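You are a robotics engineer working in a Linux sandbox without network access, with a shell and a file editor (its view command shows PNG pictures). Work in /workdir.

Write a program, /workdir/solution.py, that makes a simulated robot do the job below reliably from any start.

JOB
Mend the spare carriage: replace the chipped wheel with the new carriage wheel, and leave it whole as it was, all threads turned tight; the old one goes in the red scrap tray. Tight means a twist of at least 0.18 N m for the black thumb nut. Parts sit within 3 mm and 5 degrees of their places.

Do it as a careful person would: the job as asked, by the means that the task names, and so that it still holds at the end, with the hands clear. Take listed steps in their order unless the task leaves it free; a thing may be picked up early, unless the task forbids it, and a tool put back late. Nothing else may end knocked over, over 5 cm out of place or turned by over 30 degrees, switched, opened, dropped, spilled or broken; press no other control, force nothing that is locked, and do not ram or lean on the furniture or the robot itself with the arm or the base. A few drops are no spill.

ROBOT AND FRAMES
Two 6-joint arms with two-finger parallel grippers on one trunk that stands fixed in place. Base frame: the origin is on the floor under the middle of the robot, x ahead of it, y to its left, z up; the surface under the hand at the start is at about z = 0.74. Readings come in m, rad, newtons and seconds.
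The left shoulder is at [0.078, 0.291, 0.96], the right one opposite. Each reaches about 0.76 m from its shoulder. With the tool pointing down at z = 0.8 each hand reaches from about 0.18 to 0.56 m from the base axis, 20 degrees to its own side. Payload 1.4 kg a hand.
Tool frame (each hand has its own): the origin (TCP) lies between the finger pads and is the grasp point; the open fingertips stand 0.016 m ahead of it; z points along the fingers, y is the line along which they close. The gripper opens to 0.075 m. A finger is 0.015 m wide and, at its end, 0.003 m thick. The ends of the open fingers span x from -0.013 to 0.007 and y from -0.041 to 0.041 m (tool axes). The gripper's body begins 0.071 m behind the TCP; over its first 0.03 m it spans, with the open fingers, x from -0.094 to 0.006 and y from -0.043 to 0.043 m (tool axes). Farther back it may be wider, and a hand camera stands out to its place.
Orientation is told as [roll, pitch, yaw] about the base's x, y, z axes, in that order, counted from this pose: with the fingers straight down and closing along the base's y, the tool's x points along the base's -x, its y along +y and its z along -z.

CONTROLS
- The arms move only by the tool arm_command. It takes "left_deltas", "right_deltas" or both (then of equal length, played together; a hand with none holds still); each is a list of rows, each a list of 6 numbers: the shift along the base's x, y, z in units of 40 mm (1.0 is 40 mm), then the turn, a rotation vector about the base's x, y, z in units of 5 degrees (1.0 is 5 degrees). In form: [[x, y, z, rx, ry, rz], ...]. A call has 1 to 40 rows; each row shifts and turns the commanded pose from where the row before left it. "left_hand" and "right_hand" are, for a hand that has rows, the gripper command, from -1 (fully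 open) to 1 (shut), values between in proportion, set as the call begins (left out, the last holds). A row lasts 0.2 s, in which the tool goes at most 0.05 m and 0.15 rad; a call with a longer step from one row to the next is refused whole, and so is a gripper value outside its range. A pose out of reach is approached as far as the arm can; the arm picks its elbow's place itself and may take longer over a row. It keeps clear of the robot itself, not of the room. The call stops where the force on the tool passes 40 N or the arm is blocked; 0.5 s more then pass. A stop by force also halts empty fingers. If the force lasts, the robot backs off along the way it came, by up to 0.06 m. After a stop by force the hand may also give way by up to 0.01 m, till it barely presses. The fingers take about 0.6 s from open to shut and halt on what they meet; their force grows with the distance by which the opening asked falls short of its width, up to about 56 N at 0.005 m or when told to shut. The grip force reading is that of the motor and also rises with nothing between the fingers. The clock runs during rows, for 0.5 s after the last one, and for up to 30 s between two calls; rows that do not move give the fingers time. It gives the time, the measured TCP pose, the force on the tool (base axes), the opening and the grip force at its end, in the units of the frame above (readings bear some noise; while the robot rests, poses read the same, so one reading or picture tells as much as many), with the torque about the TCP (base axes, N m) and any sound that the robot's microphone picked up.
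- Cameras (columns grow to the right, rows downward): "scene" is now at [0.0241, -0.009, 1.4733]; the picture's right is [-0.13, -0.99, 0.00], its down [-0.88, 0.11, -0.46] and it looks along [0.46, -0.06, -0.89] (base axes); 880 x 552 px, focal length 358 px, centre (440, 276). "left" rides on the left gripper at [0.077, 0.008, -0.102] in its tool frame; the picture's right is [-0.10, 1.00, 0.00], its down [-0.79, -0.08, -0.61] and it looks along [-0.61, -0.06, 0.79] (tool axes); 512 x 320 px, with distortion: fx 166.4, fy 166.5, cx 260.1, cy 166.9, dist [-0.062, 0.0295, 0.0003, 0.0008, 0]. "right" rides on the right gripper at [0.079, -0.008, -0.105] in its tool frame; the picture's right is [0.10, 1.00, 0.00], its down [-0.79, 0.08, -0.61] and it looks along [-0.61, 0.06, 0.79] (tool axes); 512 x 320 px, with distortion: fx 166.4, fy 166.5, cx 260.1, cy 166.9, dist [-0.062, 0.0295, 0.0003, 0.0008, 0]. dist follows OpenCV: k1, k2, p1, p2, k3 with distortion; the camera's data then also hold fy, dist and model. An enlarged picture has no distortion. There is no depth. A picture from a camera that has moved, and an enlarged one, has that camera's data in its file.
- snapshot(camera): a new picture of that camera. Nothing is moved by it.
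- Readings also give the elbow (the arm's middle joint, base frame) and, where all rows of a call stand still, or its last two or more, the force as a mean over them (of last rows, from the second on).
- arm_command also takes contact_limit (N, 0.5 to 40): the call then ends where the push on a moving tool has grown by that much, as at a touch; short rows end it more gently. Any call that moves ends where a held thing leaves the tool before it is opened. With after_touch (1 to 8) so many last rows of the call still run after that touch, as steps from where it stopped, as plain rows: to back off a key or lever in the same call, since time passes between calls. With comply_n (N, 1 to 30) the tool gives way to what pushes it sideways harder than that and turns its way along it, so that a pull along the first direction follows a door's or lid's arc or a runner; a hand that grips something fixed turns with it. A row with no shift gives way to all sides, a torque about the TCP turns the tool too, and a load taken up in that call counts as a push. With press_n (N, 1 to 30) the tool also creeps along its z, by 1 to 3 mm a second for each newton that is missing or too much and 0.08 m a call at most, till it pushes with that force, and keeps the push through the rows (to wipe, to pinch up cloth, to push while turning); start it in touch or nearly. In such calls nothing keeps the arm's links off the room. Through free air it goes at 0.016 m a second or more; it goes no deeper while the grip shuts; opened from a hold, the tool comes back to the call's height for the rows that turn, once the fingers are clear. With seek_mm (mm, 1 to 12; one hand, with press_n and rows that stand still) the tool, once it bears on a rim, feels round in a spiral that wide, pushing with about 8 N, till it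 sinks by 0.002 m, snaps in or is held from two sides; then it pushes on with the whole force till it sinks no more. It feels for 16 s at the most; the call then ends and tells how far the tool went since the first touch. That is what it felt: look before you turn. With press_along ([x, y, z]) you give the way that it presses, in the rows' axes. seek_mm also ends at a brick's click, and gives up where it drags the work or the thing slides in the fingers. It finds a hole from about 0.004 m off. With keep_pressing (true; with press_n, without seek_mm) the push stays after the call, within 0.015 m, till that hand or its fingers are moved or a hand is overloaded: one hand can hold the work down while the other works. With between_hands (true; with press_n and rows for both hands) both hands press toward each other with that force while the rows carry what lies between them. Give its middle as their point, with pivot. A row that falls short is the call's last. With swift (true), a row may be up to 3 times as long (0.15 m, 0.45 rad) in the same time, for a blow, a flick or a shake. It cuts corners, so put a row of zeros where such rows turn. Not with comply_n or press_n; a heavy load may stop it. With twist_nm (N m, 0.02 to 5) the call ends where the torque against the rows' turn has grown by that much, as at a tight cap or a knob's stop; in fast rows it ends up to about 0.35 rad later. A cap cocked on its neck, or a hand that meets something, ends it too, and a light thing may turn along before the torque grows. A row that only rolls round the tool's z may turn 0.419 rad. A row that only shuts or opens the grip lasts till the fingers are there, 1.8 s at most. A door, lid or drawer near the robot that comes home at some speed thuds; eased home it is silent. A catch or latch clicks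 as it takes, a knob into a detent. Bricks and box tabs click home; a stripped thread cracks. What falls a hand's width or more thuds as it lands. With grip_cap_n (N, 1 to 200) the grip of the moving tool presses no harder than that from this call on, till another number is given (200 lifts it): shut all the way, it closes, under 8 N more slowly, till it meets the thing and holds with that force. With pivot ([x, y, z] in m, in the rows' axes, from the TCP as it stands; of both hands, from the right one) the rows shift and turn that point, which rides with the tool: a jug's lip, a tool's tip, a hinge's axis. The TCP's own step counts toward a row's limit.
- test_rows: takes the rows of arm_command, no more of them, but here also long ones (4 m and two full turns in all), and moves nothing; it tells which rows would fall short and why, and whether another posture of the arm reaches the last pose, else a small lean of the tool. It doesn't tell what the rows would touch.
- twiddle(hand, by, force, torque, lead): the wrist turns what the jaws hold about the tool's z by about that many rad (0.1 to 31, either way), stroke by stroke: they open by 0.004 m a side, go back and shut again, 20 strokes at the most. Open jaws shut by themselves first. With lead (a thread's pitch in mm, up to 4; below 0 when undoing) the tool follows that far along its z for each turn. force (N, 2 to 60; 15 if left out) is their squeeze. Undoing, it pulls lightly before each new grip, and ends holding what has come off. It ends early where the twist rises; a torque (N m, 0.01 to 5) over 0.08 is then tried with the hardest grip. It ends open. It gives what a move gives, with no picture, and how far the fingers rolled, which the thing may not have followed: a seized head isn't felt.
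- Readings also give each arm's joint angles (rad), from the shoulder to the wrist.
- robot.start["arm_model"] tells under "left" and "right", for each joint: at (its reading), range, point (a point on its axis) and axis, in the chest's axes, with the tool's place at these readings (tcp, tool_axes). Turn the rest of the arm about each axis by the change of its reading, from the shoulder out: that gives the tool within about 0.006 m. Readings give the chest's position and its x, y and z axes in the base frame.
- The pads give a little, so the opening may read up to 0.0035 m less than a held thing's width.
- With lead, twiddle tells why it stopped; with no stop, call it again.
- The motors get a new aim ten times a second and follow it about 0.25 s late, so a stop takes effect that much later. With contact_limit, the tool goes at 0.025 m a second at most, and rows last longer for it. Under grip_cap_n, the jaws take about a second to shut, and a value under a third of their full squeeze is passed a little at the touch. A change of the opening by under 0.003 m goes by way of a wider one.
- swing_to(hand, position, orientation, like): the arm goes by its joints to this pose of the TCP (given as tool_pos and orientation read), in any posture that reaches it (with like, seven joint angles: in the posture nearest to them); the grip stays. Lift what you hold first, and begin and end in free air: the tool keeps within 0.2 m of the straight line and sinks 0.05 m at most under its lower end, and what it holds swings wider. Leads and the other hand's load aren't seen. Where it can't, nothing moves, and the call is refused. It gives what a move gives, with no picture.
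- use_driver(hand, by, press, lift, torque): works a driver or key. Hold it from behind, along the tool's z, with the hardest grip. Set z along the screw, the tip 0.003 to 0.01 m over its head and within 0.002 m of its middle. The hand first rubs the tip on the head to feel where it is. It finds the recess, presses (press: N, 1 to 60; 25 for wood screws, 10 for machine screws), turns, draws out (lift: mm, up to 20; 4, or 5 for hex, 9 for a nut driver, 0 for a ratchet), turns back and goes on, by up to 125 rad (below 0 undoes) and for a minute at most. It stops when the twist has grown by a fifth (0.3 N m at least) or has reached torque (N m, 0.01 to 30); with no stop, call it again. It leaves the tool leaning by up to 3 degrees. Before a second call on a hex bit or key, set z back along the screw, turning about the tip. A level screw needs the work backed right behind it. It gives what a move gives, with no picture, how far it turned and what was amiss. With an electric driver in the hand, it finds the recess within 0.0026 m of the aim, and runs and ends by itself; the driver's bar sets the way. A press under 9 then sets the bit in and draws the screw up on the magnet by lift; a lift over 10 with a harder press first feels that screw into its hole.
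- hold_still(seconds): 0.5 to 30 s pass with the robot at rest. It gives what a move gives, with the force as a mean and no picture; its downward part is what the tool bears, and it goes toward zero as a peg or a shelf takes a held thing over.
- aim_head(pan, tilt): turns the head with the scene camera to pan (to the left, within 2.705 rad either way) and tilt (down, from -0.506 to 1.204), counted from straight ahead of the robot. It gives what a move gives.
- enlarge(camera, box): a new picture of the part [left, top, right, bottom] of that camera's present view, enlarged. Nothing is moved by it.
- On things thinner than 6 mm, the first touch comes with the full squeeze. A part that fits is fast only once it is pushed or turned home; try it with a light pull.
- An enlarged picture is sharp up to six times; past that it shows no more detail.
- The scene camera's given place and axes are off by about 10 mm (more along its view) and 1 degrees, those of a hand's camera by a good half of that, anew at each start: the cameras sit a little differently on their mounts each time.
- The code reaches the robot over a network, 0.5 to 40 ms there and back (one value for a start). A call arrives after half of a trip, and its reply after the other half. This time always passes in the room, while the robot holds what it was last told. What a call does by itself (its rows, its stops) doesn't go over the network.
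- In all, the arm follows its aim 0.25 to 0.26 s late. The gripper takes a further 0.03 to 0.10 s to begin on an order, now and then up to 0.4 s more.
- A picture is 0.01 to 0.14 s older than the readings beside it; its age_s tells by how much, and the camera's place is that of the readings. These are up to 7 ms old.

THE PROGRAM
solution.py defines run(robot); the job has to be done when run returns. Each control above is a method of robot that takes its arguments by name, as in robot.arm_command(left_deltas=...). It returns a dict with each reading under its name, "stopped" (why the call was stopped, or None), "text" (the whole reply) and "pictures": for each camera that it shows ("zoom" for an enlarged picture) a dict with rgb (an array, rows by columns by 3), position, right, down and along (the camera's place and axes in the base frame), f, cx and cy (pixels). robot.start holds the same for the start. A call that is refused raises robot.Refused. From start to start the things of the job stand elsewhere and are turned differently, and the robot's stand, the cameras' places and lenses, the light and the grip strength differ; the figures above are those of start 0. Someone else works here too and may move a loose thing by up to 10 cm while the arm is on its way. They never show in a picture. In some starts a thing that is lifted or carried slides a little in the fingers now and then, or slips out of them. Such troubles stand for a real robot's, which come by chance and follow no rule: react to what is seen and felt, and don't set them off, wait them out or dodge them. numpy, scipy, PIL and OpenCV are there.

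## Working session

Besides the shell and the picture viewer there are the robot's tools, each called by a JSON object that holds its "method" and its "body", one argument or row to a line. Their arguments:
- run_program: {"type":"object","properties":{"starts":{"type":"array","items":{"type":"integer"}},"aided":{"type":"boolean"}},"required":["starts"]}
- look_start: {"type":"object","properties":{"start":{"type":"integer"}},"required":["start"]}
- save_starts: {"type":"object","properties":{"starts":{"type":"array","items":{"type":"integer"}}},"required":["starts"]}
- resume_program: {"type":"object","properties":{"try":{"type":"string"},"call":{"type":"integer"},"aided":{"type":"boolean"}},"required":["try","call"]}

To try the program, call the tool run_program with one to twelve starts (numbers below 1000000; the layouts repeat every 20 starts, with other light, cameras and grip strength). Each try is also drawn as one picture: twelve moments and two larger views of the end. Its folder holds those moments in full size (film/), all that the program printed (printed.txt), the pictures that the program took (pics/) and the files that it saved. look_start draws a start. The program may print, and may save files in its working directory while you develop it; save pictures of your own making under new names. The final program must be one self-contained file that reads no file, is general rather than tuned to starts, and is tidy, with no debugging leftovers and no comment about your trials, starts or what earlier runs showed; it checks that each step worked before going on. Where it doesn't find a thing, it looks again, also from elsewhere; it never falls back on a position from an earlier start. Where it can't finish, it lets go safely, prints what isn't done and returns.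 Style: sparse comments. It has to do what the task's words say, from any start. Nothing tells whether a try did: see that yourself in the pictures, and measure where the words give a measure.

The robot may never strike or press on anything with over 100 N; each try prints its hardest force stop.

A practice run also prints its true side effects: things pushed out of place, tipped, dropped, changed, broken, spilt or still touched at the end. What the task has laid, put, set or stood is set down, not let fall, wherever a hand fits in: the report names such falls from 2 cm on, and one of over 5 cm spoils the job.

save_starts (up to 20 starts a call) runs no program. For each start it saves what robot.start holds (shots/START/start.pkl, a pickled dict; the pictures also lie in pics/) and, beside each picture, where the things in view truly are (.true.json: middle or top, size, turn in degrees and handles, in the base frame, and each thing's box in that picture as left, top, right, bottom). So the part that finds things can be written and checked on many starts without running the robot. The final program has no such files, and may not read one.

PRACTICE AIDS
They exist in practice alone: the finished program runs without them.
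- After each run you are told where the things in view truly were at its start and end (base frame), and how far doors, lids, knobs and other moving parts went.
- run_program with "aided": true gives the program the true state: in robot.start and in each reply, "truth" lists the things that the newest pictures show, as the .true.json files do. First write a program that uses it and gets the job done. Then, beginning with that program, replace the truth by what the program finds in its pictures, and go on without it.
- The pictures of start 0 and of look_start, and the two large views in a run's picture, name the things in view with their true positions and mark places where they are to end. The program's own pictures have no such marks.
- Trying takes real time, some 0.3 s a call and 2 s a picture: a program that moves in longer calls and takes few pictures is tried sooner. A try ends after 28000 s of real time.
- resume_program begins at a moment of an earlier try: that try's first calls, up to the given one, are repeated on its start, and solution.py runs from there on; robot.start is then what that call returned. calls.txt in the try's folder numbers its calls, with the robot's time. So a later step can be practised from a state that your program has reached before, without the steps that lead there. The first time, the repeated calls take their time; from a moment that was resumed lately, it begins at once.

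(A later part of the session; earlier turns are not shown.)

```bash
cd /workdir && cat src/g_wrench.py src/h_job.py
```

```text
PITCH = 0.00125
THREAD = 0.008
TIGHT = 0.42


class Wrench:
    """Strokes of the hand round a stud. Heights are those of the nut over its seat."""

    def __init__(self, arm, seat, hold):
        self.arm, self.hold = arm, hold
        self.seat = spun(heading(seat[:3, 3] - arm.base), seat[:3, 3])
        self.swing = max((a for a in np.arange(0.6, 1.55, 0.1)
                          if all(arm.bend(self.at(side * a, 0.025)) > BENT for side in (-1, 1))), default=0.5)
        self.lead = PITCH * self.swing / np.pi
        self.strokes = range(int(1.7 * THREAD / self.lead))

    def at(self, angle, height):
        return self.seat @ spun(angle, UP * height) @ inv(self.hold)

    @property
    def place(self):
        return inv(self.seat) @ self.arm.tool @ self.hold

    @property
    def twist(self):
        """The lesser of two measures: the motors' torque, and how far the soft wrist lags."""
        return min(self.arm.read('wrist_torque')[2], 10 * (self.arm.q - self.arm.aim)[5] - 0.08)

    def arc(self, angle, height, rate):
        start, path = heading(self.place[:, 0]), [self.arm.q]
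        n = int(abs(angle - start) / rate) + 1
        for s in np.clip((np.arange(n + 1) + 0.5) / n, 0, 1):
            path.append(self.arm.joints_near(self.at(start + s * (angle - start), height), path[-1]))
        return path[1:]

    def swing_back(self, angle, height, within=0.003):
        arm = self.arm
        arm.send([arm.q] * 2 + arm.led(self.arc(angle, height, 0.3)), 0.044, swift=True, grip_cap_n=200)
        if np.abs(self.place[:3, 3] - UP * height).max() > within:
            arm.settle(self.at(angle, height + 0.001), tries=1)
            arm.land(self.at(angle, height + 0.0005))

    def check_grip(self):
        if abs(self.arm.width - Nut.width) > 0.003:
            raise Upset('the fingers lost the nut')

    def comes_off(self, angle, height, level):
        """After a light pull from that level: where the nut seems to follow, pull on to be sure."""
        if self.place[2, 3] - level > 0.004:
            self.arm.move(self.at(angle, height + 0.023))
            dbg('   pulled', (self.place[2, 3] - level) * 1000, self.arm.read('contact_force'))
            if self.place[2, 3] - level > 0.011:
                return True
            self.arm.move(self.at(angle, height - 0.002), pace=0.006)
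        return False

    def undo(self, height):
        arm = self.arm
        for _ in self.strokes:
            self.swing_back(-self.swing, height)
            level, height = self.place[2, 3], min(height + self.lead, THREAD)
            path = self.arc(self.swing, height, 0.24) + self.arc(self.swing, height + 0.014, 0.24)[-1:]
            arm.send([arm.aim] * 3 + arm.led(path), 0, swift=True)
            dbg('   undo', _, round(height * 1000, 1), round((self.place[2, 3] - level) * 1000, 1), self.place[:3, 3] * 1000, arm.width)
            self.check_grip()
            if self.comes_off(self.swing, height, level):
                return moved(self.at(self.swing, 0), UP * level)
        raise Failed('a nut does not come off')

    def start(self):
        """Turn the held nut into its thread; return whether it has caught."""
        arm = self.arm
        arm.send(arm.pressing(self.arc(-self.swing, THREAD - 0.001, 0.12), 2.5))
        level = self.place[2, 3]
        arm.move(self.at(-self.swing, level + 0.013))
        dbg('   started', round(level * 1000, 1), self.place[:3, 3] * 1000, arm.width)
        self.check_grip()
        return not self.comes_off(-self.swing, level, level)

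    def do_up(self, height):
        arm = self.arm
        for _ in self.strokes:
            self.swing_back(self.swing, height)
            height = max(height - self.lead, 0)
            arm.grip(0, 3, grip_cap_n=30)
            try:
                arm.send(arm.led(self.arc(-self.swing, height - 0.001, 0.12)), twist_nm=0.2)
                resists = self.twist > 0.15
            except Upset:
                resists = True
            dbg('   do', _, round(height * 1000, 1), self.place[:3, 3] * 1000, round(heading(self.place[:, 0]), 2), arm.width, arm.read('wrist_torque')[2], round(self.twist, 2))
            self.check_grip()
            if resists and self.pull_tight(height):
                return
        raise Upset('a nut does not get tight')

    def pull_tight(self, height):
        self.swing_back(0.3, height, 0.0015)
        self.arm.grip(0, 3)
        self.check_grip()
        twists = []
        for angle in np.arange(0.26, -0.6, -0.04):
            self.arm.move(self.at(angle, height))
            twists.append(self.twist)
            if self.twist > TIGHT:
                break
        dbg('   tight', np.array(twists) * 100)
        return twists[-1] > TIGHT or np.median(twists[-10:]) > 0.7 * TIGHT


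class Job:
    def __init__(self, robot):
        self.arm, self.idle_arm = Arm(robot, 'left'), Arm(robot, 'right')
        self.bench = Bench(robot, self.arm)
        self.plan = Planner(self.arm, self.bench)
        self.carriage = self.bench.carriage
        self.held, self.hold = None, None

    def prepare(self):
        self.idle_arm.stand_aside()
        self.arm.stand_aside()
        self.bench.survey()
        if not any(self.arm.find_mount() for _ in self.circle(self.bench.berth(self.carriage.cover))):
            raise Failed('the hand camera does not make out the fingers')
        if sum(self.look() is not None for _ in self.circle(self.carriage.pose)) < 2:
            raise Failed('the hand camera does not make out the carriage')

    def travel(self, T, width=None):
        self.arm.move(*self.plan.way_to(T), T, width=width)

    def circle(self, place, swings=(0, -1.0, 1.0)):
        """Take the hand's camera round a place, pausing at each viewpoint."""
        for swing in swings:
            viewpoint = self.plan.viewpoint(place, swing)
            if viewpoint is not None:
                self.travel(viewpoint)
                yield swing

    def picture(self, points, border=4):
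        view = self.arm.picture(points, border)
        note('pic', self.arm, held=self.held and self.held.name, hold=self.hold, C=self.carriage.pose, parts=[(p.name, p.pose, p.seated) for p in self.carriage.parts], tray=self.bench.tray.pose)
        if self.held is not None:
            self.held.pose = self.arm.tool @ self.hold
            view.block(self.held)
        return view

    def look(self, wary=True):
        """Correct the arm's model from a picture of the carriage; return that picture, or None."""
        arm, place, model = self.arm, self.carriage.pose, self.carriage.shape()
        view = self.picture(self.carriage.box(place), 4 if len(arm.fixes) > 2 else 25)
        for part in self.carriage.parts:
            if not part.seated and self.carriage.under(part.pose):
                view.block(part)
        prior = inv(view.pose) @ place
        T, quality = locate(view, model, prior, [0.002] * 3 + [0.005] * 3, 15)
        if len(arm.fixes) < 3 or quality < 0.6:
            guesses = [moved(prior @ spun(0.06 * a), prior[:3, 3] * 0.04 * k) for a in range(-2, 3) for k in range(-2, 3)]
            T, quality = locate(view, model, prior, [0.02] * 3 + [0.1] * 3, 75, guesses, 4)
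        dbg('   look', round(quality, 2), between(arm.tool, place @ inv(T) @ inv(arm.mount)) * 1000)
        if quality < 0.6:
            return None
        if wary and len(arm.fixes) > 2 and np.linalg.norm((T - prior)[:3, 3]) > 0.005:
            arm.call('hold_still', seconds=3)
            return self.look(wary=False)
        view.pose = place @ inv(T)
        arm.learn(view.pose @ inv(arm.mount))
        return view

    def measure(self, thing, guess):
        view = self.picture(thing.box(guess, 0.008))
        place = thing.fit(view, guess)
        if place is None:
            return False
        thing.pose = place
        thing.seated = self.carriage.seats(thing)
        if self.carriage.under(place) and self.look():
            thing.pose = self.arm.camera @ inv(view.pose) @ place
            thing.seated = self.carriage.seats(thing)
        dbg('   at', thing.name, thing.seated, thing.pose[:3, 3] * 1000, 'err', tru(thing.name, thing.pose, self.carriage.pose))
        return True

    def wide_views(self, place):
        for _ in self.circle(place):
            yield self.picture(corners(place[:3, 3], [0.15, 0.15, 0]))
        self.arm.stand_aside()
        yield from self.bench.views()

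    def clues(self, thing):
        yield thing.pose
        if thing.seat is not None and apart(thing.pose, self.carriage.seat_of(thing)) < 0.03:
            yield self.carriage.seat_of(thing)
        for view in self.wide_views(thing.pose):
            yield from self.bench.candidates(thing, view)

    def find(self, thing):
        if not (self.measure(thing, thing.pose)
                or any(self.measure(thing, guess) for guess in self.clues(thing) for _ in self.circle(guess, [0]))):
            raise Failed(f'the {thing.name} was not found')

    def take(self, part, *targets):
        arm, plan, expected = self.arm, self.plan, part.pose
        hold = plan.hold_between(part, expected, *targets)
        if hold is None:
            hold = plan.hold_between(part, expected, self.bench.berth(part))
        if hold is None:
            raise Failed(f'the hand does not get at the {part.name}')
        grasp = plan.tool_at(part, expected, hold)[1]
        self.travel(moved(grasp, expected[:3, 2] * 0.036), part.width + 0.018)
        if not self.measure(part, expected) or apart(expected, part.pose) > 0.01:
            raise Upset(f'the {part.name} has moved')
        grasp, axis = part.pose @ inv(expected) @ grasp, part.pose[:3, 2]
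        arm.settle(moved(grasp, axis * 0.015), tries=2)
        short = arm.land(grasp)
        dbg('   landed', between(grasp, arm.tool)[:3] * 1000, arm.read('contact_force'))
        if short < 0.004:
            if isinstance(part, Nut) and self.carriage.seats(part, THREAD + 0.002):
                seat = self.carriage.seat_of(part)
                grasp = Wrench(arm, seat, hold).undo(max(part.pose[2, 3] - seat[2, 3], 0))
            else:
                arm.grip(0, 4)
                hold = inv(arm.tool) @ grasp @ hold
                hold[1, 3] = 0
        dbg('   gripped', arm.width)
        if short >= 0.004 or abs(arm.width - part.width) > 0.003:
            plan.shunned.append(grasp)
            raise Upset(f'the fingers missed the {part.name}')
        self.held, self.hold, part.seated = part, hold, False
        arm.move(moved(grasp, UP * 0.045), pace=0.006)

    def hover(self, part, place, height):
        """Carry the held part over a place and see how it sits in the fingers; return the tool's goal."""
        goal = self.plan.tool_at(part, place, self.hold)[1]
        if goal is None:
            raise Upset(f'the {part.name} needs another grip')
        self.travel(moved(goal, UP * height))
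        if self.carriage.under(place):
            self.look()
        expected = self.arm.tool @ self.hold
        seen = part.fit(self.arm.picture(part.box(expected, 0.005)), expected, 0.004)
        note('held', self.arm, held=part.name, hold=self.hold)
        if seen is None:
            return goal
        dbg('   in hand err', tru(part.name, seen, self.carriage.pose))
        target, self.hold = goal @ self.hold, inv(self.arm.tool) @ seen
        return target @ inv(self.hold)

    def lose_hold(self):
        part, self.held = self.held, None
        place = self.arm.tool @ self.hold
        middle = apply(place, UP * part.half[2] * MM)
        underside = apply(place, np.pad(part.model[0].P, ((0, 1), (0, 1))))
        floor = min(place[2, 3], self.bench.heights(underside, part, 1000).max())
        part.pose = spun(heading(place[:, 0]), [*middle[:2], floor])

    def release(self, play=0.014):
        width = self.held.width + play
        self.lose_hold()
        self.arm.let_go(width)
        self.arm.move(moved(self.arm.tool, UP * 0.04), pace=0.012)

    def park(self, part):
        berth = self.bench.berth(part)
        goal = moved(self.hover(part, berth, 0.025), -UP * 0.001)
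        short = self.arm.land(goal, 1)
        dbg('   down', between(goal, self.arm.tool)[:3] * 1000, self.arm.read('contact_force'))
        if short > 0.007:
            self.bench.blocked.append((berth, part))
            raise Upset('the place on the table is taken')
        self.release()

    def feel_in(self, goal, within):
        """Lower the held part to a goal, feeling round in a spiral where it stands on a tip."""
        arm = self.arm
        for radius in (0.003, 0.007, None):
            short = arm.land(goal, 1)
            dbg('   in', between(goal, arm.tool)[:3] * 1000, arm.read('contact_force'))
            if short < within:
                return
            if radius:
                spiral = [turn(UP * 0.8 * k) @ [radius * min(k + 6, 30, 8 * (30 - k)) / 30, 0, short] for k in range(31)]
                arm.send(arm.pressing([arm.joints_near(moved(goal, shift), arm.q) for shift in spiral], 3))
        raise Upset(f'the {self.held.name} does not go on')

    def put_on(self, part):
        arm, seat = self.arm, self.carriage.seat_of(part)
        goal = self.hover(part, seat, part.hover + 0.008)
        arm.settle(moved(goal, UP * part.hover), 0.0008)
        if isinstance(part, Nut):
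            self.feel_in(moved(goal, UP * (THREAD - 0.001)), 0.004)
            if not Wrench(arm, seat, self.hold).start():
                raise Upset('the nut has not caught its thread')
        else:
            self.feel_in(moved(goal, UP * (part.hover - 0.02)), 0.005)
            self.feel_in(moved(goal, -UP * 0.001), 0.003)
        self.release()

    def scrap(self, part):
        arm, tray = self.arm, self.bench.tray
        for _ in self.circle(tray.pose, [0]):
            self.find(tray)
        expected, goal = tray.pose, self.plan.tool_in_tray(part, self.hold)
        if goal is None:
            raise Failed('the tray is out of reach')
        self.travel(moved(goal, UP * 0.04))
        if not self.measure(tray, expected) or apart(tray.pose, expected) > 0.012:
            raise Upset('the tray has moved')
        goal = moved(goal, between(expected, tray.pose)[:3])
        arm.settle(moved(goal, UP * 0.02), 0.002, 2)
        short = arm.land(goal, 1)
        dbg('   tray', between(goal, arm.tool)[:3] * 1000, arm.read('contact_force'))
        if short > 0.012:
            self.plan.shunned.append(goal)
            raise Upset('the hand does not get down into the tray')
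        self.release(0.01)

    def back_off(self):
        arm = self.arm
        if self.held is not None and abs(arm.width - self.held.width) > 0.004:
            self.lose_hold()
        if self.held is None:
            arm.grip(arm.width + 0.014, grip_cap_n=200)
        arm.move(moved(arm.tool, UP * np.clip(CRUISE - arm.tool[2, 3], 0, 0.035)), pace=0.008)

    def bring(self, part, deliver, arrived, *targets):
        """Take a part and deliver it, again and again till it is seen to have arrived."""
        misses = 0
        for _ in range(10):
            try:
                if self.held is None:
                    self.take(part, *targets)
                    misses = 0
                (deliver if misses < 2 else self.park)(part)
            except Upset as trouble:
                print(f'{part.name}: {trouble}')
                dbg('UPSET', trouble)
                misses += 1
                with suppress(Upset):
                    self.back_off()
            with suppress(Upset):
                if self.held is None:
                    self.find(part)
                    if arrived(part):
                        return
        raise Failed(f'the {part.name} did not get to its place')

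    def take_off(self, part):
        self.bring(part, self.park, lambda p: p.pose[2, 3] < TABLE + 0.007 and tilt(p.pose) < 0.15, self.bench.berth(part))

    def fit_on(self, part):
        rise = THREAD + 0.002 if isinstance(part, Nut) else 0.002
        self.bring(part, self.put_on, lambda p: self.carriage.seats(p, rise), self.carriage.seat_of(part))

    def screw_on(self, nut):
        seat = self.carriage.seat_of(nut)
        for _ in range(4):
            if not self.carriage.seats(nut, THREAD + 0.002):
                self.fit_on(nut)
            wrench = Wrench(self.arm, seat, self.plan.hold_between(nut, seat))
            height, tight = np.clip(nut.pose[2, 3] - seat[2, 3], 0, THREAD), False
            with suppress(Upset):
                self.travel(wrench.at(wrench.swing, height + 0.025), 0.044)
                self.arm.land(wrench.at(wrench.swing, height))
                wrench.do_up(height)
                tight = True
                self.arm.let_go(0.044)
            with suppress(Upset):
                self.back_off()
                self.find(nut)
                if tight and nut.seated:
                    return
        raise Failed('a nut is not tight on its seat')

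    def scrap_chipped_wheel(self):
        carriage, old = self.carriage, ChippedWheel()
        for _ in self.circle(carriage.pose):
            view = self.look()
            worn = [wheel for wheel in carriage.wheels if view is not None and old.shows(view, wheel.pose)]
            if len(worn) == 1:
                break
        else:
            raise Failed('no wheel looks chipped')
        old.seat, old.pose, old.seated = worn[0].seat, worn[0].pose, True
        carriage.parts[carriage.parts.index(worn[0])] = old
        self.bench.spare.seat = old.seat
        self.bring(old, self.scrap, self.bench.tray.holds)

    def leave(self):
        with suppress(Upset):
            if self.held is not None:
                self.park(self.held)
        with suppress(Upset):
            self.back_off()
            self.arm.move(self.plan.over(self.arm.tool))
            self.arm.stand_aside()


def run(robot):
    job = Job(robot)
    carriage = job.carriage
    steps = [('find the things', job.prepare)]
    steps += [(f'take a {p.name} off', job.take_off, p) for p in (*carriage.nuts, *carriage.collars, carriage.cover)]
    steps += [('put the chipped wheel in the tray', job.scrap_chipped_wheel)]
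    steps += [(f'fit a {p.name}', job.fit_on, p) for p in (job.bench.spare, carriage.cover, *carriage.collars[::-1])]
    steps += [('screw a thumb nut tight', job.screw_on, p) for p in carriage.nuts[::-1]]
    while steps:
        _, action, *parts = steps[0]
        dbg('STEP', _)
        try:
            action(*parts)
        except (Failed, Upset, robot.Refused) as trouble:
            print(f'Stopped: {trouble}. Not done: ' + '; '.join(name for name, *_ in steps) + '.')
            dbg('FAILED', trouble, __import__('traceback').format_exc())
            break
        steps.pop(0)
    job.leave()
```

```bash
cd /workdir && cat src/b_vision.py src/d_things.py
```

```text
class Solid:
    """Upright prism with rounded corners, in mm.

    edges names the contours to match: t(op), or just its o(uter) or n(ear) half, b(ottom), s(ides).
    sign is 1 where the solid is darker than what lies behind it, -1 where lighter.
    """

    def __init__(self, x, y, hx, hy, r, z0, z1, edges='obs', sign=0):
        self.edges, self.sign, self.z, self.hides = edges, sign, np.array([z0, z1]) * MM, z1 > z0
        self.centre, self.core, self.radius = np.array([x, y]) * MM, np.array([hx - r, hy - r]) * MM, r * MM
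        arc, *flat = int(np.clip(r * 0.9, 4, 14)), int((hx - r) / 1.5), int((hy - r) / 1.5)
        points, normals = [], []
        for k, (sx, sy) in enumerate(((1, 1), (-1, 1), (-1, -1), (1, -1))):
            corner = np.array([x + sx * (hx - r), y + sy * (hy - r)])
            for a in (k + (np.arange(arc) + 0.5) / arc) * np.pi / 2:
                normals.append(np.array([np.cos(a), np.sin(a)]))
                points.append(corner + r * normals[-1])
            n = np.array(((0, 1), (-1, 0), (0, -1), (1, 0))[k])
            length, count = 2 * ((hx, hy)[k % 2] - r), flat[k % 2]
            for i in range(count):
                normals.append(n)
                points.append(corner + r * n + np.array([-n[1], n[0]]) * length * (i + 0.5) / count)
        self.P, self.N = np.array(points) * MM, np.array(normals, float)
        new = np.abs(self.N - np.roll(self.N, 1, 0)).sum(1) > 1e-6
        walls = np.c_[self.N, np.zeros(len(new)), (self.N * self.P).sum(1)][new]
        self.planes = np.vstack([walls, [0, 0, 1, self.z[1]], [0, 0, -1, -self.z[0]]])

    def samples(self, eye):
        facing = ((eye[:2] - self.P) * self.N).sum(1)
        along = np.c_[-self.N[:, 1], self.N[:, 0], 0 * facing]
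        over, under = eye[2] > self.z[1], eye[2] < self.z[0]
        top = np.where((facing < 0) == over, 'o' in self.edges, 'n' in self.edges) | ('t' in self.edges and over)
        bottom = ((facing < 0) == under) & ('b' in self.edges)
        X = [np.c_[self.P, 0 * facing + z][m] for z, m in zip(self.z, (bottom, top))]
        D = [along[bottom] * (-1 if under else 1), along[top] * (1 if over else -1)]
        n = int((self.z[1] - self.z[0]) / 0.002 + 0.3)
        if 's' in self.edges and n:
            after = np.roll(facing, -1)
            for i in np.nonzero(facing * after < 0)[0]:
                p = self.P[i] + (np.roll(self.P, -1, 0)[i] - self.P[i]) * facing[i] / (facing[i] - after[i])
                X.append(np.c_[np.tile(p, (n, 1)), np.linspace(*self.z, 2 * n + 1)[1::2]])
                D.append(np.tile(UP * np.sign(facing[i]), (n, 1)))
        return np.vstack(X), np.vstack(D)

    def covers(self, eye, X):
        rate = (X - eye) @ self.planes[:, :3].T + 1e-12
        t = (self.planes[:, 3] + 0.0005 - self.planes[:, :3] @ eye) / rate
        enter, leave = np.where(rate < 0, t, 0).max(1), np.where(rate > 0, t, 9).min(1)
        return (enter < leave) & ((1 - enter) * np.linalg.norm(X - eye, axis=1) > 0.0025)

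    def distance(self, X):
        """How far points lie outside the solid, seen from above."""
        return np.linalg.norm(np.maximum(np.abs(X[..., :2] - self.centre) - self.core, 0), axis=-1) - self.radius


def disc(x, y, r, z0, z1, edges='obs', sign=0):
    return Solid(x, y, r, r, r, z0, z1, edges, sign)


class Line:
    hides, sign = False, 1

    def __init__(self, a, b):
        length = np.linalg.norm(b - a)
        self.X = np.linspace(a, b, int(np.clip(length / 0.0006, 3, 24)) + 2)[1:-1]
        self.D = np.tile((b - a) / length, (len(self.X), 1))

    def samples(self, eye):
        return self.X, self.D


class Dome:
    """Upper half of a flattened ball, in mm."""
    hides, sign = False, 0

    def __init__(self, x, y, z, r, height):
        self.centre, self.scale = np.array([x, y, z]) * MM, np.array([r, r, height]) * MM

    def samples(self, eye):
        e = (eye - self.centre) / self.scale
        side = np.cross(UP, e) / np.linalg.norm(e[:2])
        spokes = turn(np.linspace(0.07, 3.07, 30)[:, None] * e / np.linalg.norm(e)) @ side
        return self.centre + (e / (e @ e) + spokes * np.sqrt(abs(1 - 1 / (e @ e)))) * self.scale, np.cross(e, spokes) * self.scale


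def outline(model, eye):
    found = [s.samples(eye) for s in model]
    X, D = (np.vstack(a) for a in zip(*found))
    owner = np.repeat(np.arange(len(model)), [len(x) for x, _ in found])
    seen = np.ones(len(X), bool)
    for k, s in enumerate(model):
        if s.hides:
            seen &= ~s.covers(eye, X) | (owner == k)
    return X[seen], D[seen], np.array([s.sign for s in model])[owner[seen]]


class View:
    """A picture without distortion. Poses named T lead from a model's frame to the camera's."""

    def __init__(self, picture):
        self.rgb = np.asarray(picture['rgb'])
        self.f, self.c = picture['f'], np.array([picture['cx'], picture['cy']]) - 0.5
        self.img = cv2.GaussianBlur(self.rgb.astype(np.float32), (0, 0), 0.8)
        self.size = np.array(self.rgb.shape[1::-1])
        self.mask = np.zeros(self.rgb.shape[:2], np.uint8)
        self.pose = camera_pose(picture)
        self.blockers, self.channels = [], None

    def pixel(self, Y):
        return self.c + self.f * Y[..., :2] / np.maximum(Y[..., 2:], 1e-3)

    def hide(self, Y, grow=2):
        hull = cv2.convexHull(np.clip(self.pixel(Y), -9000, 9000).round().astype(np.int32))
        cv2.fillConvexPoly(self.mask, hull, 1)
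        cv2.polylines(self.mask, [hull], True, 1, 2 * grow + 1)

    def block(self, thing):
        self.blockers += [(solid, inv(self.pose) @ thing.pose) for solid in thing.model if solid.hides]

    def colour(self, u):
        u = np.atleast_2d(u).astype(np.float32)
        return cv2.remap(self.img, u[..., 0], u[..., 1], cv2.INTER_LINEAR, borderMode=cv2.BORDER_REPLICATE)

    def tints(self, X):
        """Red, green and blue at points of the room, as shares of the picture's median; nan where unseen."""
        u = self.pixel(apply(inv(self.pose), X))
        k = np.clip(u.round(), 0, self.size - 1).astype(int)
        seen = (np.abs(u - k) < 1).all(-1) & (self.mask[k[..., 1], k[..., 0]] == 0)
        return np.where(seen, np.moveaxis(self.img[k[..., 1], k[..., 0]], -1, 0) / np.median(self.img[::4, ::4]), np.nan)

    def edges(self, model, T, margin=3):
        X, D, sign = outline(model, inv(T)[:3, 3])
        Y = apply(T, X)
        u = self.pixel(Y)
        d = self.pixel(apply(T, X + 1e-4 * D)) - u
        d /= np.linalg.norm(d, axis=1)[:, None] + 1e-12
        k = np.clip(u, 0, self.size - 1).astype(int)
        ok = (Y[:, 2] > 0.02) & (u > margin).all(1) & (u < self.size - 1 - margin).all(1)
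        ok &= self.mask[k[:, 1], k[:, 0]] == 0
        for solid, place in self.blockers:
            back = inv(place)
            ok &= ~solid.covers(back[:3, 3], apply(back, Y))
        return X[ok], u[ok], np.c_[-d[:, 1], d[:, 0]][ok], sign[ok]

    def search(self, u, n, sign, reach):
        """Offset along n to the likeliest edge near each pixel u, and that edge's weight."""
        t = np.arange(-reach - 1.5, reach + 1.51, 0.5)
        side = np.c_[-n[:, 1], n[:, 0]]
        profile = sum(self.colour((u + k * side)[:, None] + n[:, None] * t[:, None]) for k in (-1.2, 0, 1.2)) / 3
        slope = profile[:, 2:] - profile[:, :-2]
        size = np.sqrt((slope ** 2).mean(2) + 2 * slope.var(2)) * (sign[:, None] * slope.sum(2) >= 0)
        a, b, c, t = size[:, :-2], size[:, 1:-1], size[:, 2:], t[2:-2]
        score = np.sqrt(b) * np.exp(-0.75 * (t / reach) ** 2) * ((b >= a) & (b > c))
        best = np.arange(len(u)), score.argmax(1)
        a, b, c = a[best], b[best], c[best]
        offset = t[best[1]] + 0.5 * np.clip(0.5 * (a - c) / np.minimum(a - 2 * b + c, -1e-6), -1, 1)
        return offset, np.clip((b - 1.2) / 4, 0, 1) * (score[best] > 0)

    def match(self, model, T, reach):
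        X, u, n, sign = self.edges(model, T)
        if not len(X):
            return np.zeros((0, 6)), np.zeros(0), np.zeros(0)
        Y = apply(T, X)
        g = (np.c_[n, -(n * Y[:, :2]).sum(1) / Y[:, 2]] * self.f / Y[:, 2:]) @ T[:3, :3]
        return (np.c_[g, np.cross(X, g)], *self.search(u, n, sign, reach))

    def edge_maps(self):
        if self.channels is None:
            log = np.log(cv2.GaussianBlur(self.img, (0, 0), 0.9) + 15)
            gx, gy = (cv2.Sobel(log, -1, *d) / 8 for d in ((1, 0), (0, 1)))
            xx, xy, yy, sx, sy = (a.mean(2) for a in (gx * gx, gx * gy, gy * gy, gx, gy))
            maps = []
            for a in np.arange(16) * np.pi / 8:
                c, s = np.float32(np.cos(a)), np.float32(np.sin(a))
                across = np.abs(c * c * xx + 2 * c * s * xy + s * s * yy)
                m = np.clip((np.sqrt(across) - 1.5 * np.sqrt(np.abs(xx + yy - across))) / 0.04, 0, 1)
                m, rising = (m * 255).astype(np.uint8), c * sx + s * sy > 0
                maps.append([cv2.dilate(x, np.ones((5, 5))) for x in (m, m * rising, m * ~rising)])
            self.channels = np.pad(np.array(maps), ((0, 0), (0, 0), (1, 1), (1, 1)), constant_values=50)
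        return self.channels

    def scan(self, model, guesses, reach, keep=3):
        """Slide each guessed outline over the picture; return the poses that cover most edges."""
        maps, shifts, found = self.edge_maps(), 3 * np.arange(-(reach // 3), reach // 3 + 1).astype(int), []
        for T in guesses:
            _, u, n, sign = self.edges(model, T, -reach)
            if len(u) < 12:
                continue
            some = slice(None, None, len(u) // 250 + 1)
            u, n, sign = u[some].round().astype(int), n[some], sign[some]
            way = (np.arctan2(n[:, 1], n[:, 0]) / np.pi * 8).round().astype(int) % 16
            cols = np.clip(u[:, :1] + shifts + 1, 0, self.size[0] + 1)
            rows = np.clip(u[:, 1:] + shifts + 1, 0, self.size[1] + 1)
            score = maps[way[:, None, None], sign[:, None, None], rows[:, :, None], cols[:, None, :]].mean(0)
            j, i = np.unravel_index(score.argmax(), score.shape)
            a = np.r_[u.mean(0) - self.c, self.f]
            b = a + [shifts[i], shifts[j], 0]
            found.append((score[j, i], pose(turn(np.cross(a, b) / np.linalg.norm(a) / np.linalg.norm(b))) @ T))
        return [T for _, T in sorted(found, key=lambda f: -f[0])[:keep]]


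def refine(sights, T, prior, spread, reaches=(8, 6, 4, 3, 2, 2)):
    """Fit one pose to the edges of (view, model) pairs; return it with the share of edges found."""
    W, quality = np.diag(1 / np.asarray(spread, float) ** 2), 0.0
    for reach in reaches:
        J, offset, weight = (np.concatenate(a) for a in zip(*(v.match(m, T, reach) for v, m in sights)))
        if len(offset) < 12:
            return T, 0.0
        change, pull = np.zeros(6), W @ between(np.eye(4), inv(T) @ prior)
        for cut in (2 * reach, reach, 0.6 * reach, max(1.2, 0.4 * reach)):
            w = weight * np.clip(1 - ((offset - J @ change) / cut) ** 2, 0, 1) ** 2
            change = np.linalg.solve((J.T * w) @ J + W, J.T @ (w * offset) + pull)
        T = T @ step(change)
        quality = float((weight * (np.abs(offset - J @ change) < 1.2)).mean())
    return T, quality


def locate(view, model, prior, spread, reach, guesses=None, keep=3):
    starts = [prior] + view.scan(model, guesses or [prior], reach, keep)
    return max((refine([(view, model)], T, prior, spread) for T in starts), key=lambda fit: fit[1])


def camera_pose(picture):
    axes = np.c_[picture['right'], picture['down'], picture['along']]
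    return pose(Rotation.from_matrix(axes).as_matrix(), picture['position'])


def close_up(robot, camera, Y, border=6, most=5.5):
    """Enlarged picture of the points Y, given in the camera's frame."""
    lens = robot.start['pictures'][camera]
    size = np.array(lens['rgb'].shape[1::-1])
    ray = Y[:, :2] / np.maximum(Y[:, 2:], 0.02)
    k1, k2 = lens.get('dist', (0, 0))[:2]
    r2 = np.minimum((ray ** 2).sum(1, keepdims=True), 4)
    u = np.clip(lens['f'] * ray * (1 + k1 * r2 + k2 * r2 ** 2) + [lens['cx'], lens['cy']], 0, size)
    half = size / 2 * np.clip(((np.ptp(u, axis=0) + 2 * border) / size).max(), 1 / most, 1)
    middle = np.clip((u.min(0) + u.max(0)) / 2, half, size - half)
    box = [int(round(a)) for a in np.r_[middle - half, middle + half]]
    return View(robot.enlarge(camera=camera, box=box)['pictures']['zoom'])


def corners(centre, half):
    return centre + np.array([(a, b, c) for a in (-1, 1) for b in (-1, 1) for c in (-1, 1)]) * half


PINS = [(58 * a, 36 * b) for a in (-1, 1) for b in (-1, 1)]
STUDS = [(-50, 0), (50, 0)]
BASE = ([Solid(0, 0, 94.9, 65, 8, 0, 17.6, 't'), Solid(0, 0, 69.6, 45.7, 8, 17.6, 25.4, 'ob', 1)]
        + [disc(84 * a, 54 * b, r, 18.5, 18.5, 't', sign)
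           for a in (-1, 1) for b in (-1, 1) for r, sign in ((3.5, 0), (1.3, 1))]
        + [disc(*p, 4, 25, 54, '') for p in PINS]
        + [disc(*p, r, 25, top, '') for p in STUDS for r, top in ((4, 70), (7, 46))])
CELL = 0.004
GRID = np.dstack([*np.mgrid[0.16:0.84:CELL, -0.36:0.66:CELL], np.full((170, 255), TABLE)])


def dark(r, g, b):
    return (r + g + b < 2.2) & (r < 1.25 * b + 0.02) & (b < 1.5 * r + 0.02)


def blue(r, g, b):
    return (b > 1.4 * r) & (b > 1.15 * g)


def brass(r, g, b):
    glaring = (g > 0.95 * r) & (r > 1.2 * b) & (r + g > 2.6)
    return (r > 1.8 * b) & (g > 1.5 * b) | glaring


def rust(r, g, b):
    return (r > 1.8 * b) & (r > 1.35 * g) & (g > 1.15 * b)


def red(r, g, b):
    return (r > 1.8 * g) & (r > 1.8 * b)


class Thing:
    """Something on the table, with its frame's origin in the middle of its underside.

    half: half its size; mark: radius and height of a ring that shows its tint (both in mm).
    width, low: what the jaws close on, and how high over the underside their tips stay.
    """
    turns = (0,)

    def __init__(self, seat=None):
        self.seat, self.seated, self.pose = seat, seat is not None, None
        self.model = self.shape(0, 0, 0)

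    def box(self, place, margin=0.0):
        return apply(place, corners(UP * self.half[2] * MM, np.array(self.half) * MM + margin))

    def shows(self, view, place):
        r, z = self.mark
        tints = view.tints(apply(place, [np.array([r * np.cos(a), r * np.sin(a), z]) * MM for a in range(44)]))
        return self.tint(*tints).sum() > 0.35 * np.isfinite(tints[0]).sum()

    def fit(self, view, guess, spread=0.01):
        """The pose near a guess at which a close picture shows this thing, or None."""
        prior = inv(view.pose) @ guess
        guesses = [moved(prior @ spun(a), prior[:3, 3] * k) for k in (-0.08, -0.04, 0, 0.04, 0.08)
                   for a in ((0,) if len(self.turns) == 1 else (-0.12, 0, 0.12))]
        reach = min(view.f * 0.013 / abs(prior[2, 3]), 90)
        T, quality = locate(view, self.model, prior, [spread] * 3 + [0.003, 0.003, 0.2], reach, guesses)
        tilted = refine([(view, self.model)], T, prior, [spread] * 3 + [0.2] * 3, (14, 10, 8, 6, 4, 3, 2, 2))
        if tilted[1] > quality + 0.12:
            T, quality = tilted
        dbg('   fit', self.name, round(quality, 2), between(guess, view.pose @ T) * 1000, self.shows(view, view.pose @ T))
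        return view.pose @ T if quality > (0.55 if self.shows(view, view.pose @ T) else 0.75) else None

    def spot(self, view, ground=GRID, spread=(0.02, 0.02, 0.004, 0.005, 0.005, 1)):
        """Places where a wide picture shows such a thing, with their quality, the best first."""
        mask = self.tint(*view.tints(ground + UP * self.mark[1] * MM)).astype(np.float32)
        size = max(self.mark[0], 7) * MM / CELL
        score = cv2.GaussianBlur(mask, (0, 0), 0.8 * size) - cv2.GaussianBlur(mask, (0, 0), 2 * size)
        peaks = (score == cv2.dilate(score, np.ones((7, 7)))) & (score > max(0.08, 0.35 * score.max()))
        found = []
        for p in ground[peaks][np.argsort(-score[peaks])][:20 if len(self.turns) == 1 else 8]:
            guesses = [inv(view.pose) @ spun(a, p) for a in self.turns]
            reach = view.f * (0.012 + 2 * spread[2]) / guesses[0][2, 3]
            T, quality = locate(view, self.model, guesses[0], spread, reach, guesses)
            if quality > 0.5 and self.shows(view, view.pose @ T):
                found.append((view.pose @ T, quality))
        return sorted(found, key=lambda fit: -fit[1])


class Nut(Thing):
    name, half, mark, tint = 'thumb nut', (14, 14, 8.5), (10, 12), staticmethod(dark)
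    width, low, hover = 0.0265, 0.003, 0.022

    @staticmethod
    def shape(x, y, z):
        return [disc(x, y, 13.05, z, z + 3, 'b', 1), disc(x, y, 14.05, z + 3, z + 15.2, 's', 1),
                disc(x, y, 13.65, z + 15.2, z + 15.2, 'n'), Dome(x, y, z + 14.95, 13.9, 2.45)]


class Collar(Thing):
    name, half, mark, tint = 'collar', (11, 11, 4.5), (8, 9), staticmethod(brass)
    width, low, hover = 0.021, 0.002, 0.028

    @staticmethod
    def shape(x, y, z):
        return [disc(x, y, 11, z, z + 9), disc(x, y, 4.45, z + 9, z + 9, 't')]


class Wheel(Thing):
    name, half, mark, tint = 'new wheel', (19.5, 19.5, 7), (13, 14), staticmethod(dark)
    width, low, hover = 0.0375, 0.002, 0.031

    @staticmethod
    def shape(x, y, z):
        return [disc(x, y, 19.4, z + 2, z + 12.1, 'ob'), disc(x, y, 8, z + 14, z + 14, 't')]


class ChippedWheel(Wheel):
    name, mark, tint = 'chipped wheel', (6.3, 14), staticmethod(rust)


class Cover(Thing):
    name, half, mark, tint = 'cover plate', (68, 45, 15), (5, 28.8), staticmethod(blue)
    width, low, hover = 0.0156, 0.009, 0.034
    turns = np.radians([0, 15, 30, 45, 60, 75, 90, -75, -60, -45, -30, -15])

    @staticmethod
    def shape(x, y, z):
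        return ([Solid(x, y, 67.9, 44.85, 8, z, z + 6, 'ob'), Solid(x, y, 13.7, 7.76, 2, z + 6, z + 28.8)]
                + [disc(x + a, y + b, 5.1, z + 6, z + 6, 't', 1) for a, b in PINS])


class Tray(Thing):
    name, half, mark, tint, turns = 'scrap tray', (55, 65, 15), (35, 15), staticmethod(red), Cover.turns
    walls = ([Solid(0, 0, 55, 65, 9, 0, 4)] + [Solid(53 * a, 0, 2, 63, 2, 0, 30) for a in (-1, 1)]
             + [Solid(0, 63 * a, 53, 2, 2, 0, 30) for a in (-1, 1)])

    @staticmethod
    def shape(x, y, z):
        return [Solid(x, y, 54.2, 64.2, 9, z + 2, z + 29.2)]

    def holds(self, part):
        return (np.abs((inv(self.pose) @ part.pose)[:3, 3]) < [0.04, 0.05, 0.02]).all()


class Carriage(Thing):
    name, half, mark, tint, turns = 'carriage', (95, 65, 25), (5, 75.8), staticmethod(blue), Cover.turns

    def __init__(self):
        self.nuts, self.collars = [Nut((*p, 62)) for p in STUDS], [Collar((*p, 53)) for p in STUDS]
        self.cover, self.wheels = Cover((0, 0, 47)), [Wheel((*p, 32)) for p in PINS]
        self.parts = [*self.nuts, *self.collars, self.cover, *self.wheels]
        super().__init__()

    def shape(self, *_):
        return BASE + [solid for part in self.parts if part.seated for solid in part.shape(*part.seat)]

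    def seat_of(self, part):
        return self.pose @ pose(p=np.array(part.seat) * MM)

    def seats(self, part, rise=0.002):
        if part.seat is None:
            return False
        seat = self.seat_of(part)
        return apart(seat, part.pose) < 0.003 and -0.003 < part.pose[2, 3] - seat[2, 3] < rise and tilt(part.pose) < 0.07

    def under(self, place):
        return BASE[0].distance((inv(self.pose) @ place)[:3, 3]) < 0
```

```bash
cd /workdir && cat src/e_bench.py src/f_plan.py; cat dev/ed.py dev/build.sh; cat dev/sum.py; cat dev/o.sh
```

```text
DECK = Solid(-100, 0, 290, 470, 20, 0, 100)


class Bench:
    """What stands where on the table."""

    def __init__(self, robot, arm):
        self.robot, self.arm, self.head_error = robot, arm, np.eye(4)
        self.carriage, self.spare, self.tray = Carriage(), Wheel(), Tray()
        self.carriage.parts.append(self.spare)
        self.room, self.clutter, self.blocked = None, None, []

    def views(self):
        for pan, nod, half in ((0.25, 1.03, 0.68), (0.75, 1.1, 0.5), (0.15, 1.1, 0.4), (-0.25, 0.95, 0.5)):
            self.robot.aim_head(pan=pan, tilt=nod)
            view = close_up(self.robot, 'scene', np.array([[-half, 0, 1], [half, 0, 1]]))
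            view.pose = self.head_error @ view.pose
            yield view

    def survey(self):
        carriage = self.carriage
        for view in self.views():
            if carriage.pose is None and not self.find_carriage(view):
                continue
            for thing in (self.spare, self.tray):
                if thing.pose is None:
                    thing.pose = next((place for place, quality in thing.spot(view)
                                       if quality > 0.8 and apart(place, carriage.pose) > 0.08), None)
            if self.room is None:
                self.chart(view)
            if self.spare.pose is not None and self.tray.pose is not None:
                return
        raise Failed('the ' + next(t.name for t in (carriage, self.spare, self.tray) if t.pose is None) + ' was not found')

    def find_carriage(self, view):
        found = self.carriage.spot(view, spread=(0.03, 0.03, 0.015, 0.015, 0.015, 1))
        if not found or found[0][1] < 0.68:
            return False
        seen = found[0][0]
        if seen[:2, 0] @ (seen[:2, 3] - self.arm.base[:2]) < 0:
            seen = seen @ spun(np.pi)
        self.carriage.pose = spun(heading(seen[:, 0]), [*seen[:2, 3], TABLE])
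        self.head_error = self.carriage.pose @ inv(seen)
        view.pose = self.head_error @ view.pose
        for part in self.carriage.parts:
            if part.seated:
                part.pose = self.carriage.seat_of(part)
        return True

    def chart(self, view):
        """Map the bare table round the carriage, and what else lies on it."""
        shades = cv2.GaussianBlur(np.log(np.dstack(view.tints(GRID)) + 0.1), (0, 0), 0.7)
        plain = cv2.morphologyEx(np.nan_to_num(shades), cv2.MORPH_GRADIENT, np.ones((3, 3))).max(2) < 0.11
        plain &= np.isfinite(shades[..., 0])
        patches = cv2.connectedComponents(plain.astype(np.uint8), connectivity=4)[1]
        off = [thing.model[0].distance(apply(inv(thing.pose), GRID))
               for thing in (self.carriage, self.spare, self.tray) if thing.pose is not None]
        bare = patches == np.bincount(patches[plain & (np.abs(off[0] - 0.04) < 0.025)], minlength=1).argmax()
        self.room = cv2.distanceTransform(bare.astype(np.uint8), cv2.DIST_L2, 5) * CELL
        self.clutter = cv2.distanceTransform((~bare & (np.min(off, 0) > 0.025)).astype(np.uint8), cv2.DIST_L2, 5) * CELL

    def in_clutter(self, X):
        cell = np.clip(((X - GRID[0, 0])[..., :2] / CELL).round().astype(int), 0, np.array(GRID.shape[:2]) - 1)
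        return self.clutter[cell[..., 0], cell[..., 1]]

    def risk(self, X):
        """A cost for sets of points over wide clutter, which may be tall."""
        return 0.1 * np.clip((TABLE + 3 * self.in_clutter(X) - X[..., 2]).max(-1), 0, 0.2)

    def candidates(self, thing, view):
        """Places where a wide picture may show a thing that has strayed."""
        ground = np.dstack([GRID[..., :2], self.heights(GRID, thing, 1000)])
        twins = [part.pose for part in self.carriage.parts if part.tint is thing.tint and part is not thing]
        places = [place for place, _ in thing.spot(view, ground)
                  if self.in_clutter(place[:3, 3]) < 0.015 and all(apart(place, twin) > 0.015 for twin in twins)]
        return [place @ spun(np.pi * (place[:, 0] @ thing.pose[:, 0] < 0)) for place in places[:2]]

    def heights(self, X, without=None, slope=3):
        """Height of what stands at or near each point, with a sloping skirt round every solid."""
        top = TABLE + 0.016 * (self.in_clutter(X) > 0) * (slope < 10)
        fixed = [(self.carriage.pose, BASE)] + [(self.tray.pose, Tray.walls)] * (without is not self.tray)
        if slope < 10:
            fixed.append((pose(p=self.arm.shift + UP * TABLE), [DECK]))
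        for place, solids in fixed + [(part.pose, part.model) for part in self.carriage.parts if part is not without]:
            local = apply(inv(place), X)
            for solid in solids:
                if solid.hides:
                    top = np.maximum(top, place[2, 3] + solid.z[1] - slope * np.maximum(solid.distance(local) - 0.002, 0))
        return top

    def berth(self, part):
        """A free place on the table, in easy reach, to put a part down."""
        carriage, cover = self.carriage, self.carriage.cover
        taken = [(thing.pose, thing) for thing in (*carriage.parts, self.tray) if thing is not part] + self.blocked
        if cover.seated and part is not cover:
            taken.append((self.berth(cover), cover))
        room = np.min([self.room] + [thing.model[0].distance(apply(inv(place), GRID)) for place, thing in taken], 0)
        lack = np.maximum((0.095 if part is cover else 0.047) - room, 0)
        stretch = np.abs(np.linalg.norm(GRID[..., :2] - self.arm.base[:2], axis=-1) - 0.35)
        overhang = self.in_clutter(np.linspace(GRID, carriage.pose[:3, 3], 9)[:6] * 1.2 - 0.2 * self.arm.base).max(0)
        cost = (20 * lack + 3 * np.maximum(overhang - 0.015, 0) + 3 * np.maximum(stretch - 0.06, 0) + 3 * np.maximum(0.37 - GRID[..., 0], 0)
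                + 0.5 * np.linalg.norm(GRID - carriage.pose[:3, 3], axis=-1) + 0.5 * np.abs(GRID[..., 1] - self.arm.base[1]))
        return pose(carriage.pose[:3, :3], GRID.reshape(-1, 3)[cost.argmin()])


CRUISE = TABLE + 0.13


def hold_for(part, lean):
    """Pose of a part in the frame of a tool that grips it with this lean."""
    R = attitude(0, lean)
    p = -R @ [0, 0, 0.008]
    p[2] = part.low - (FINGER[3:5] @ R[2]).min()
    return inv(pose(R, p))


class Planner:
    """Chooses tool poses that the arm reaches and that keep the hand clear of things."""

    def __init__(self, arm, bench):
        self.arm, self.bench, self.shunned = arm, bench, []

    def outward(self, place):
        return heading(place[:3, 3] - self.arm.base)

    def first_best(self, tools, costs, ease=0.03):
        costs = costs + [sum(0.01 * (np.abs(between(T, S)) < [0.015] * 3 + [0.2] * 3).all() for S in self.shunned)
                         for T in tools]
        best = np.inf, None
        for k in np.argsort(costs):
            if costs[k] > min(best[0], 0.08):
                break
            bend = self.arm.bend(tools[k])
            cost = costs[k] + ease * max(0, 1.15 - bend)
            if bend > BENT and cost < best[0] and self.arm.bend(moved(tools[k], UP * 0.04)) > BENT:
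                best = cost, tools[k]
        return best

    def tool_at(self, part, place, hold):
        """Cost and pose of the best way round to have the part at this place."""
        spins = [0] if isinstance(part, Cover) else self.outward(place) - heading(place[:, 0]) + np.arange(-8, 9) * 0.24
        tools = np.array([place @ spun(a) @ inv(hold) for a in spins])
        X = np.array([apply(T, self.arm.hull(part.width + 0.016)) for T in tools])
        crowding = np.maximum((self.bench.heights(X, part) - X[..., 2]).max(1), 0)
        return self.first_best(tools, 2 * crowding + self.bench.risk(X) + 0.001 * (spins - np.mean(spins)) ** 2)

    def hold_between(self, part, *places):
        """The best hold for a part that has to be at all these places; None where none suits."""
        best = 0.12, None
        for lean in sorted(np.arange(-0.52, 0.7, 0.06), key=lambda a: abs(a - 0.21)):
            cost, hold = 0.02 * (lean - 0.2) ** 2, hold_for(part, lean)
            for place in places:
                if cost < best[0]:
                    cost += self.tool_at(part, place, hold)[0]
            if cost < best[0]:
                best = cost, hold
        return best[1]

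    def tool_in_tray(self, part, hold):
        """The tool pose that brings the part lowest in the tray; far off, that takes a tilt."""
        tray = self.bench.tray.pose
        rim = np.vstack([np.c_[part.model[0].P, np.full(len(part.model[0].P), z)] for z in (0, 0.012)])
        middle = apply(hold, UP * part.half[2] * MM)
        hull = np.vstack([self.arm.hull(part.width + 0.008), apply(hold, rim)]) - middle
        hull = hull[hull[:, 2] > -0.16]
        spots = apply(tray, [(0.012 * x, 0.017 * y, 0) for x in range(-2, 3) for y in range(-2, 3)])
        spots = spots[np.linalg.norm(spots - self.arm.base, axis=1).argsort()[:14]]
        ways = [(lean, roll) for lean in np.arange(0.2, 1.1, 0.06) for roll in np.arange(-5, 6) * 0.36]
        turns = np.array([attitude(self.outward(tray), lean) @ turn(UP * roll) for lean, roll in ways])
        X = (hull @ turns.transpose(0, 2, 1))[:, None] + spots[:, None]
        lift = (self.bench.heights(X, part) - X[..., 2]).max(2)
        tools = [pose(R, p + UP * z - R @ middle) for R, lifts in zip(turns, lift) for p, z in zip(spots, lifts)]
        costs = lift + 0.15 * np.linalg.norm(spots - tray[:3, 3], axis=1) + self.bench.risk(X + UP * 0.01)
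        return self.first_best(tools, costs.ravel(), 0.008)[1]

    def viewpoint(self, place, swing=0.0):
        for lean in (0.25, 0.4, 0.55, 0.7, 0.85, 0.0):
            R = attitude(self.outward(place) + swing, lean)
            T = pose(R, np.r_[place[:2, 3], TABLE] - R[:, 2] * 0.16 / np.cos(lean))
            if self.arm.bend(T) > BENT + 0.1:
                return T
        return None

    def over(self, T):
        """The pose at cruising height over T, drawn in where the arm is too short."""
        top = moved(T, UP * max(0, CRUISE - T[2, 3]))
        drawn_in = (moved(top, turn(UP * self.outward(T)) @ [-d, 0, 0]) for d in np.arange(0, 0.08, 0.01))
        return next((P for P in drawn_in if self.arm.bend(P) > BENT), top)

    def way_to(self, T):
        arm = self.arm
        if (np.abs(between(arm.tool, T)) < [0.015, 0.015, 1, 0.2, 0.2, 0.3]).all():
            return [T]
        ends = [self.over(arm.tool), self.over(T)]
        far, near = sorted((arm.joints_near(end, arm.zero) for end in ends), key=lambda q: q[2])
        middle = near + (far - near) * [0.5, 0.2, 0.2, 0.2, 0.5, 0.5]
        return [ends[0], self.over(arm.pose_at(middle)), ends[1], T]


import glob
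def ed(old,new,count=1):
    fs=[f for f in sorted(glob.glob('/workdir/src/*.py')) if old in open(f).read()]
    assert len(fs)==1,(fs,old)
    s=open(fs[0]).read();assert s.count(old)==count,(s.count(old),old)
    open(fs[0],'w').write(s.replace(old,new))
def fn(name,new,file=''):
    import re
    fs=[f for f in sorted(glob.glob(f'/workdir/src/{file}*.py')) if f'def {name}(' in open(f).read()]
    assert len(fs)==1,(fs,name)
    s=open(fs[0]).read();m=re.search(rf'^( *)def {name}\(',s,re.M)
    e=re.search(rf'\n\n(?! {{{len(m.group(1))+1}}})|\n\Z',s[m.start():])
    open(fs[0],'w').write(s[:m.start()]+new.strip('\n')+s[m.start()+e.start():])
#!/bin/bash
cd /workdir
if [ "$1" = final ]; then cat src/*.py | grep -vE '^\s*(dbg|note)\(' > solution.py; else cat src/*.py dev/wrap.py > solution.py; fi
python3 -c "import ast;ast.parse(open('solution.py').read())" && wc -l solution.py
import sys,glob,re,numpy as np
for D in sorted(glob.glob(f'/workdir/runs/{sys.argv[1]}_*'),key=lambda d:int(d.split('start')[1])):
    L=open(D+'/out.txt').read().split('\n')
    lk=[float(l.split('look ')[1].split()[0]) for l in L if '  look ' in l]
    ft=[(float(re.search(r'fit [a-z ]+ ([\d.]+)',l).group(1)),l.split()[0][1:],l.split('fit ')[1][:6]) for l in L if '  fit ' in l]
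    ins=sum('  in [' in l for l in L)
    print(D.split('/')[-1],L[-2].split(']')[0],'look',min(lk,default=0),'fit',[f for f in ft if f[0]<.66],'ins',ins,'tight',sum('  tight' in l for l in L))
    for l in L:
        if 'UPSET' in l or 'FAILED' in l or ('TEXT' in l and 'torque grew' not in l and 'left the tool' not in l): print('     ',re.sub(' +',' ',l)[:130])
#!/bin/bash
cat runs/$1/out.txt | sed 's/  */ /g; s/, /,/g; s/\[ /[/g; s/ \]/]/g; s/\([[ ,(-]\)0\.\([0-9]\)/\1.\2/g; s/\([0-9]\)\.\([] ]\)/\1\2/g; s/^\[\([0-9]*\) [0-9]*s\]/\1/; s/thumb //; s/ plate//; s/True/T/; s/False/F/'
```

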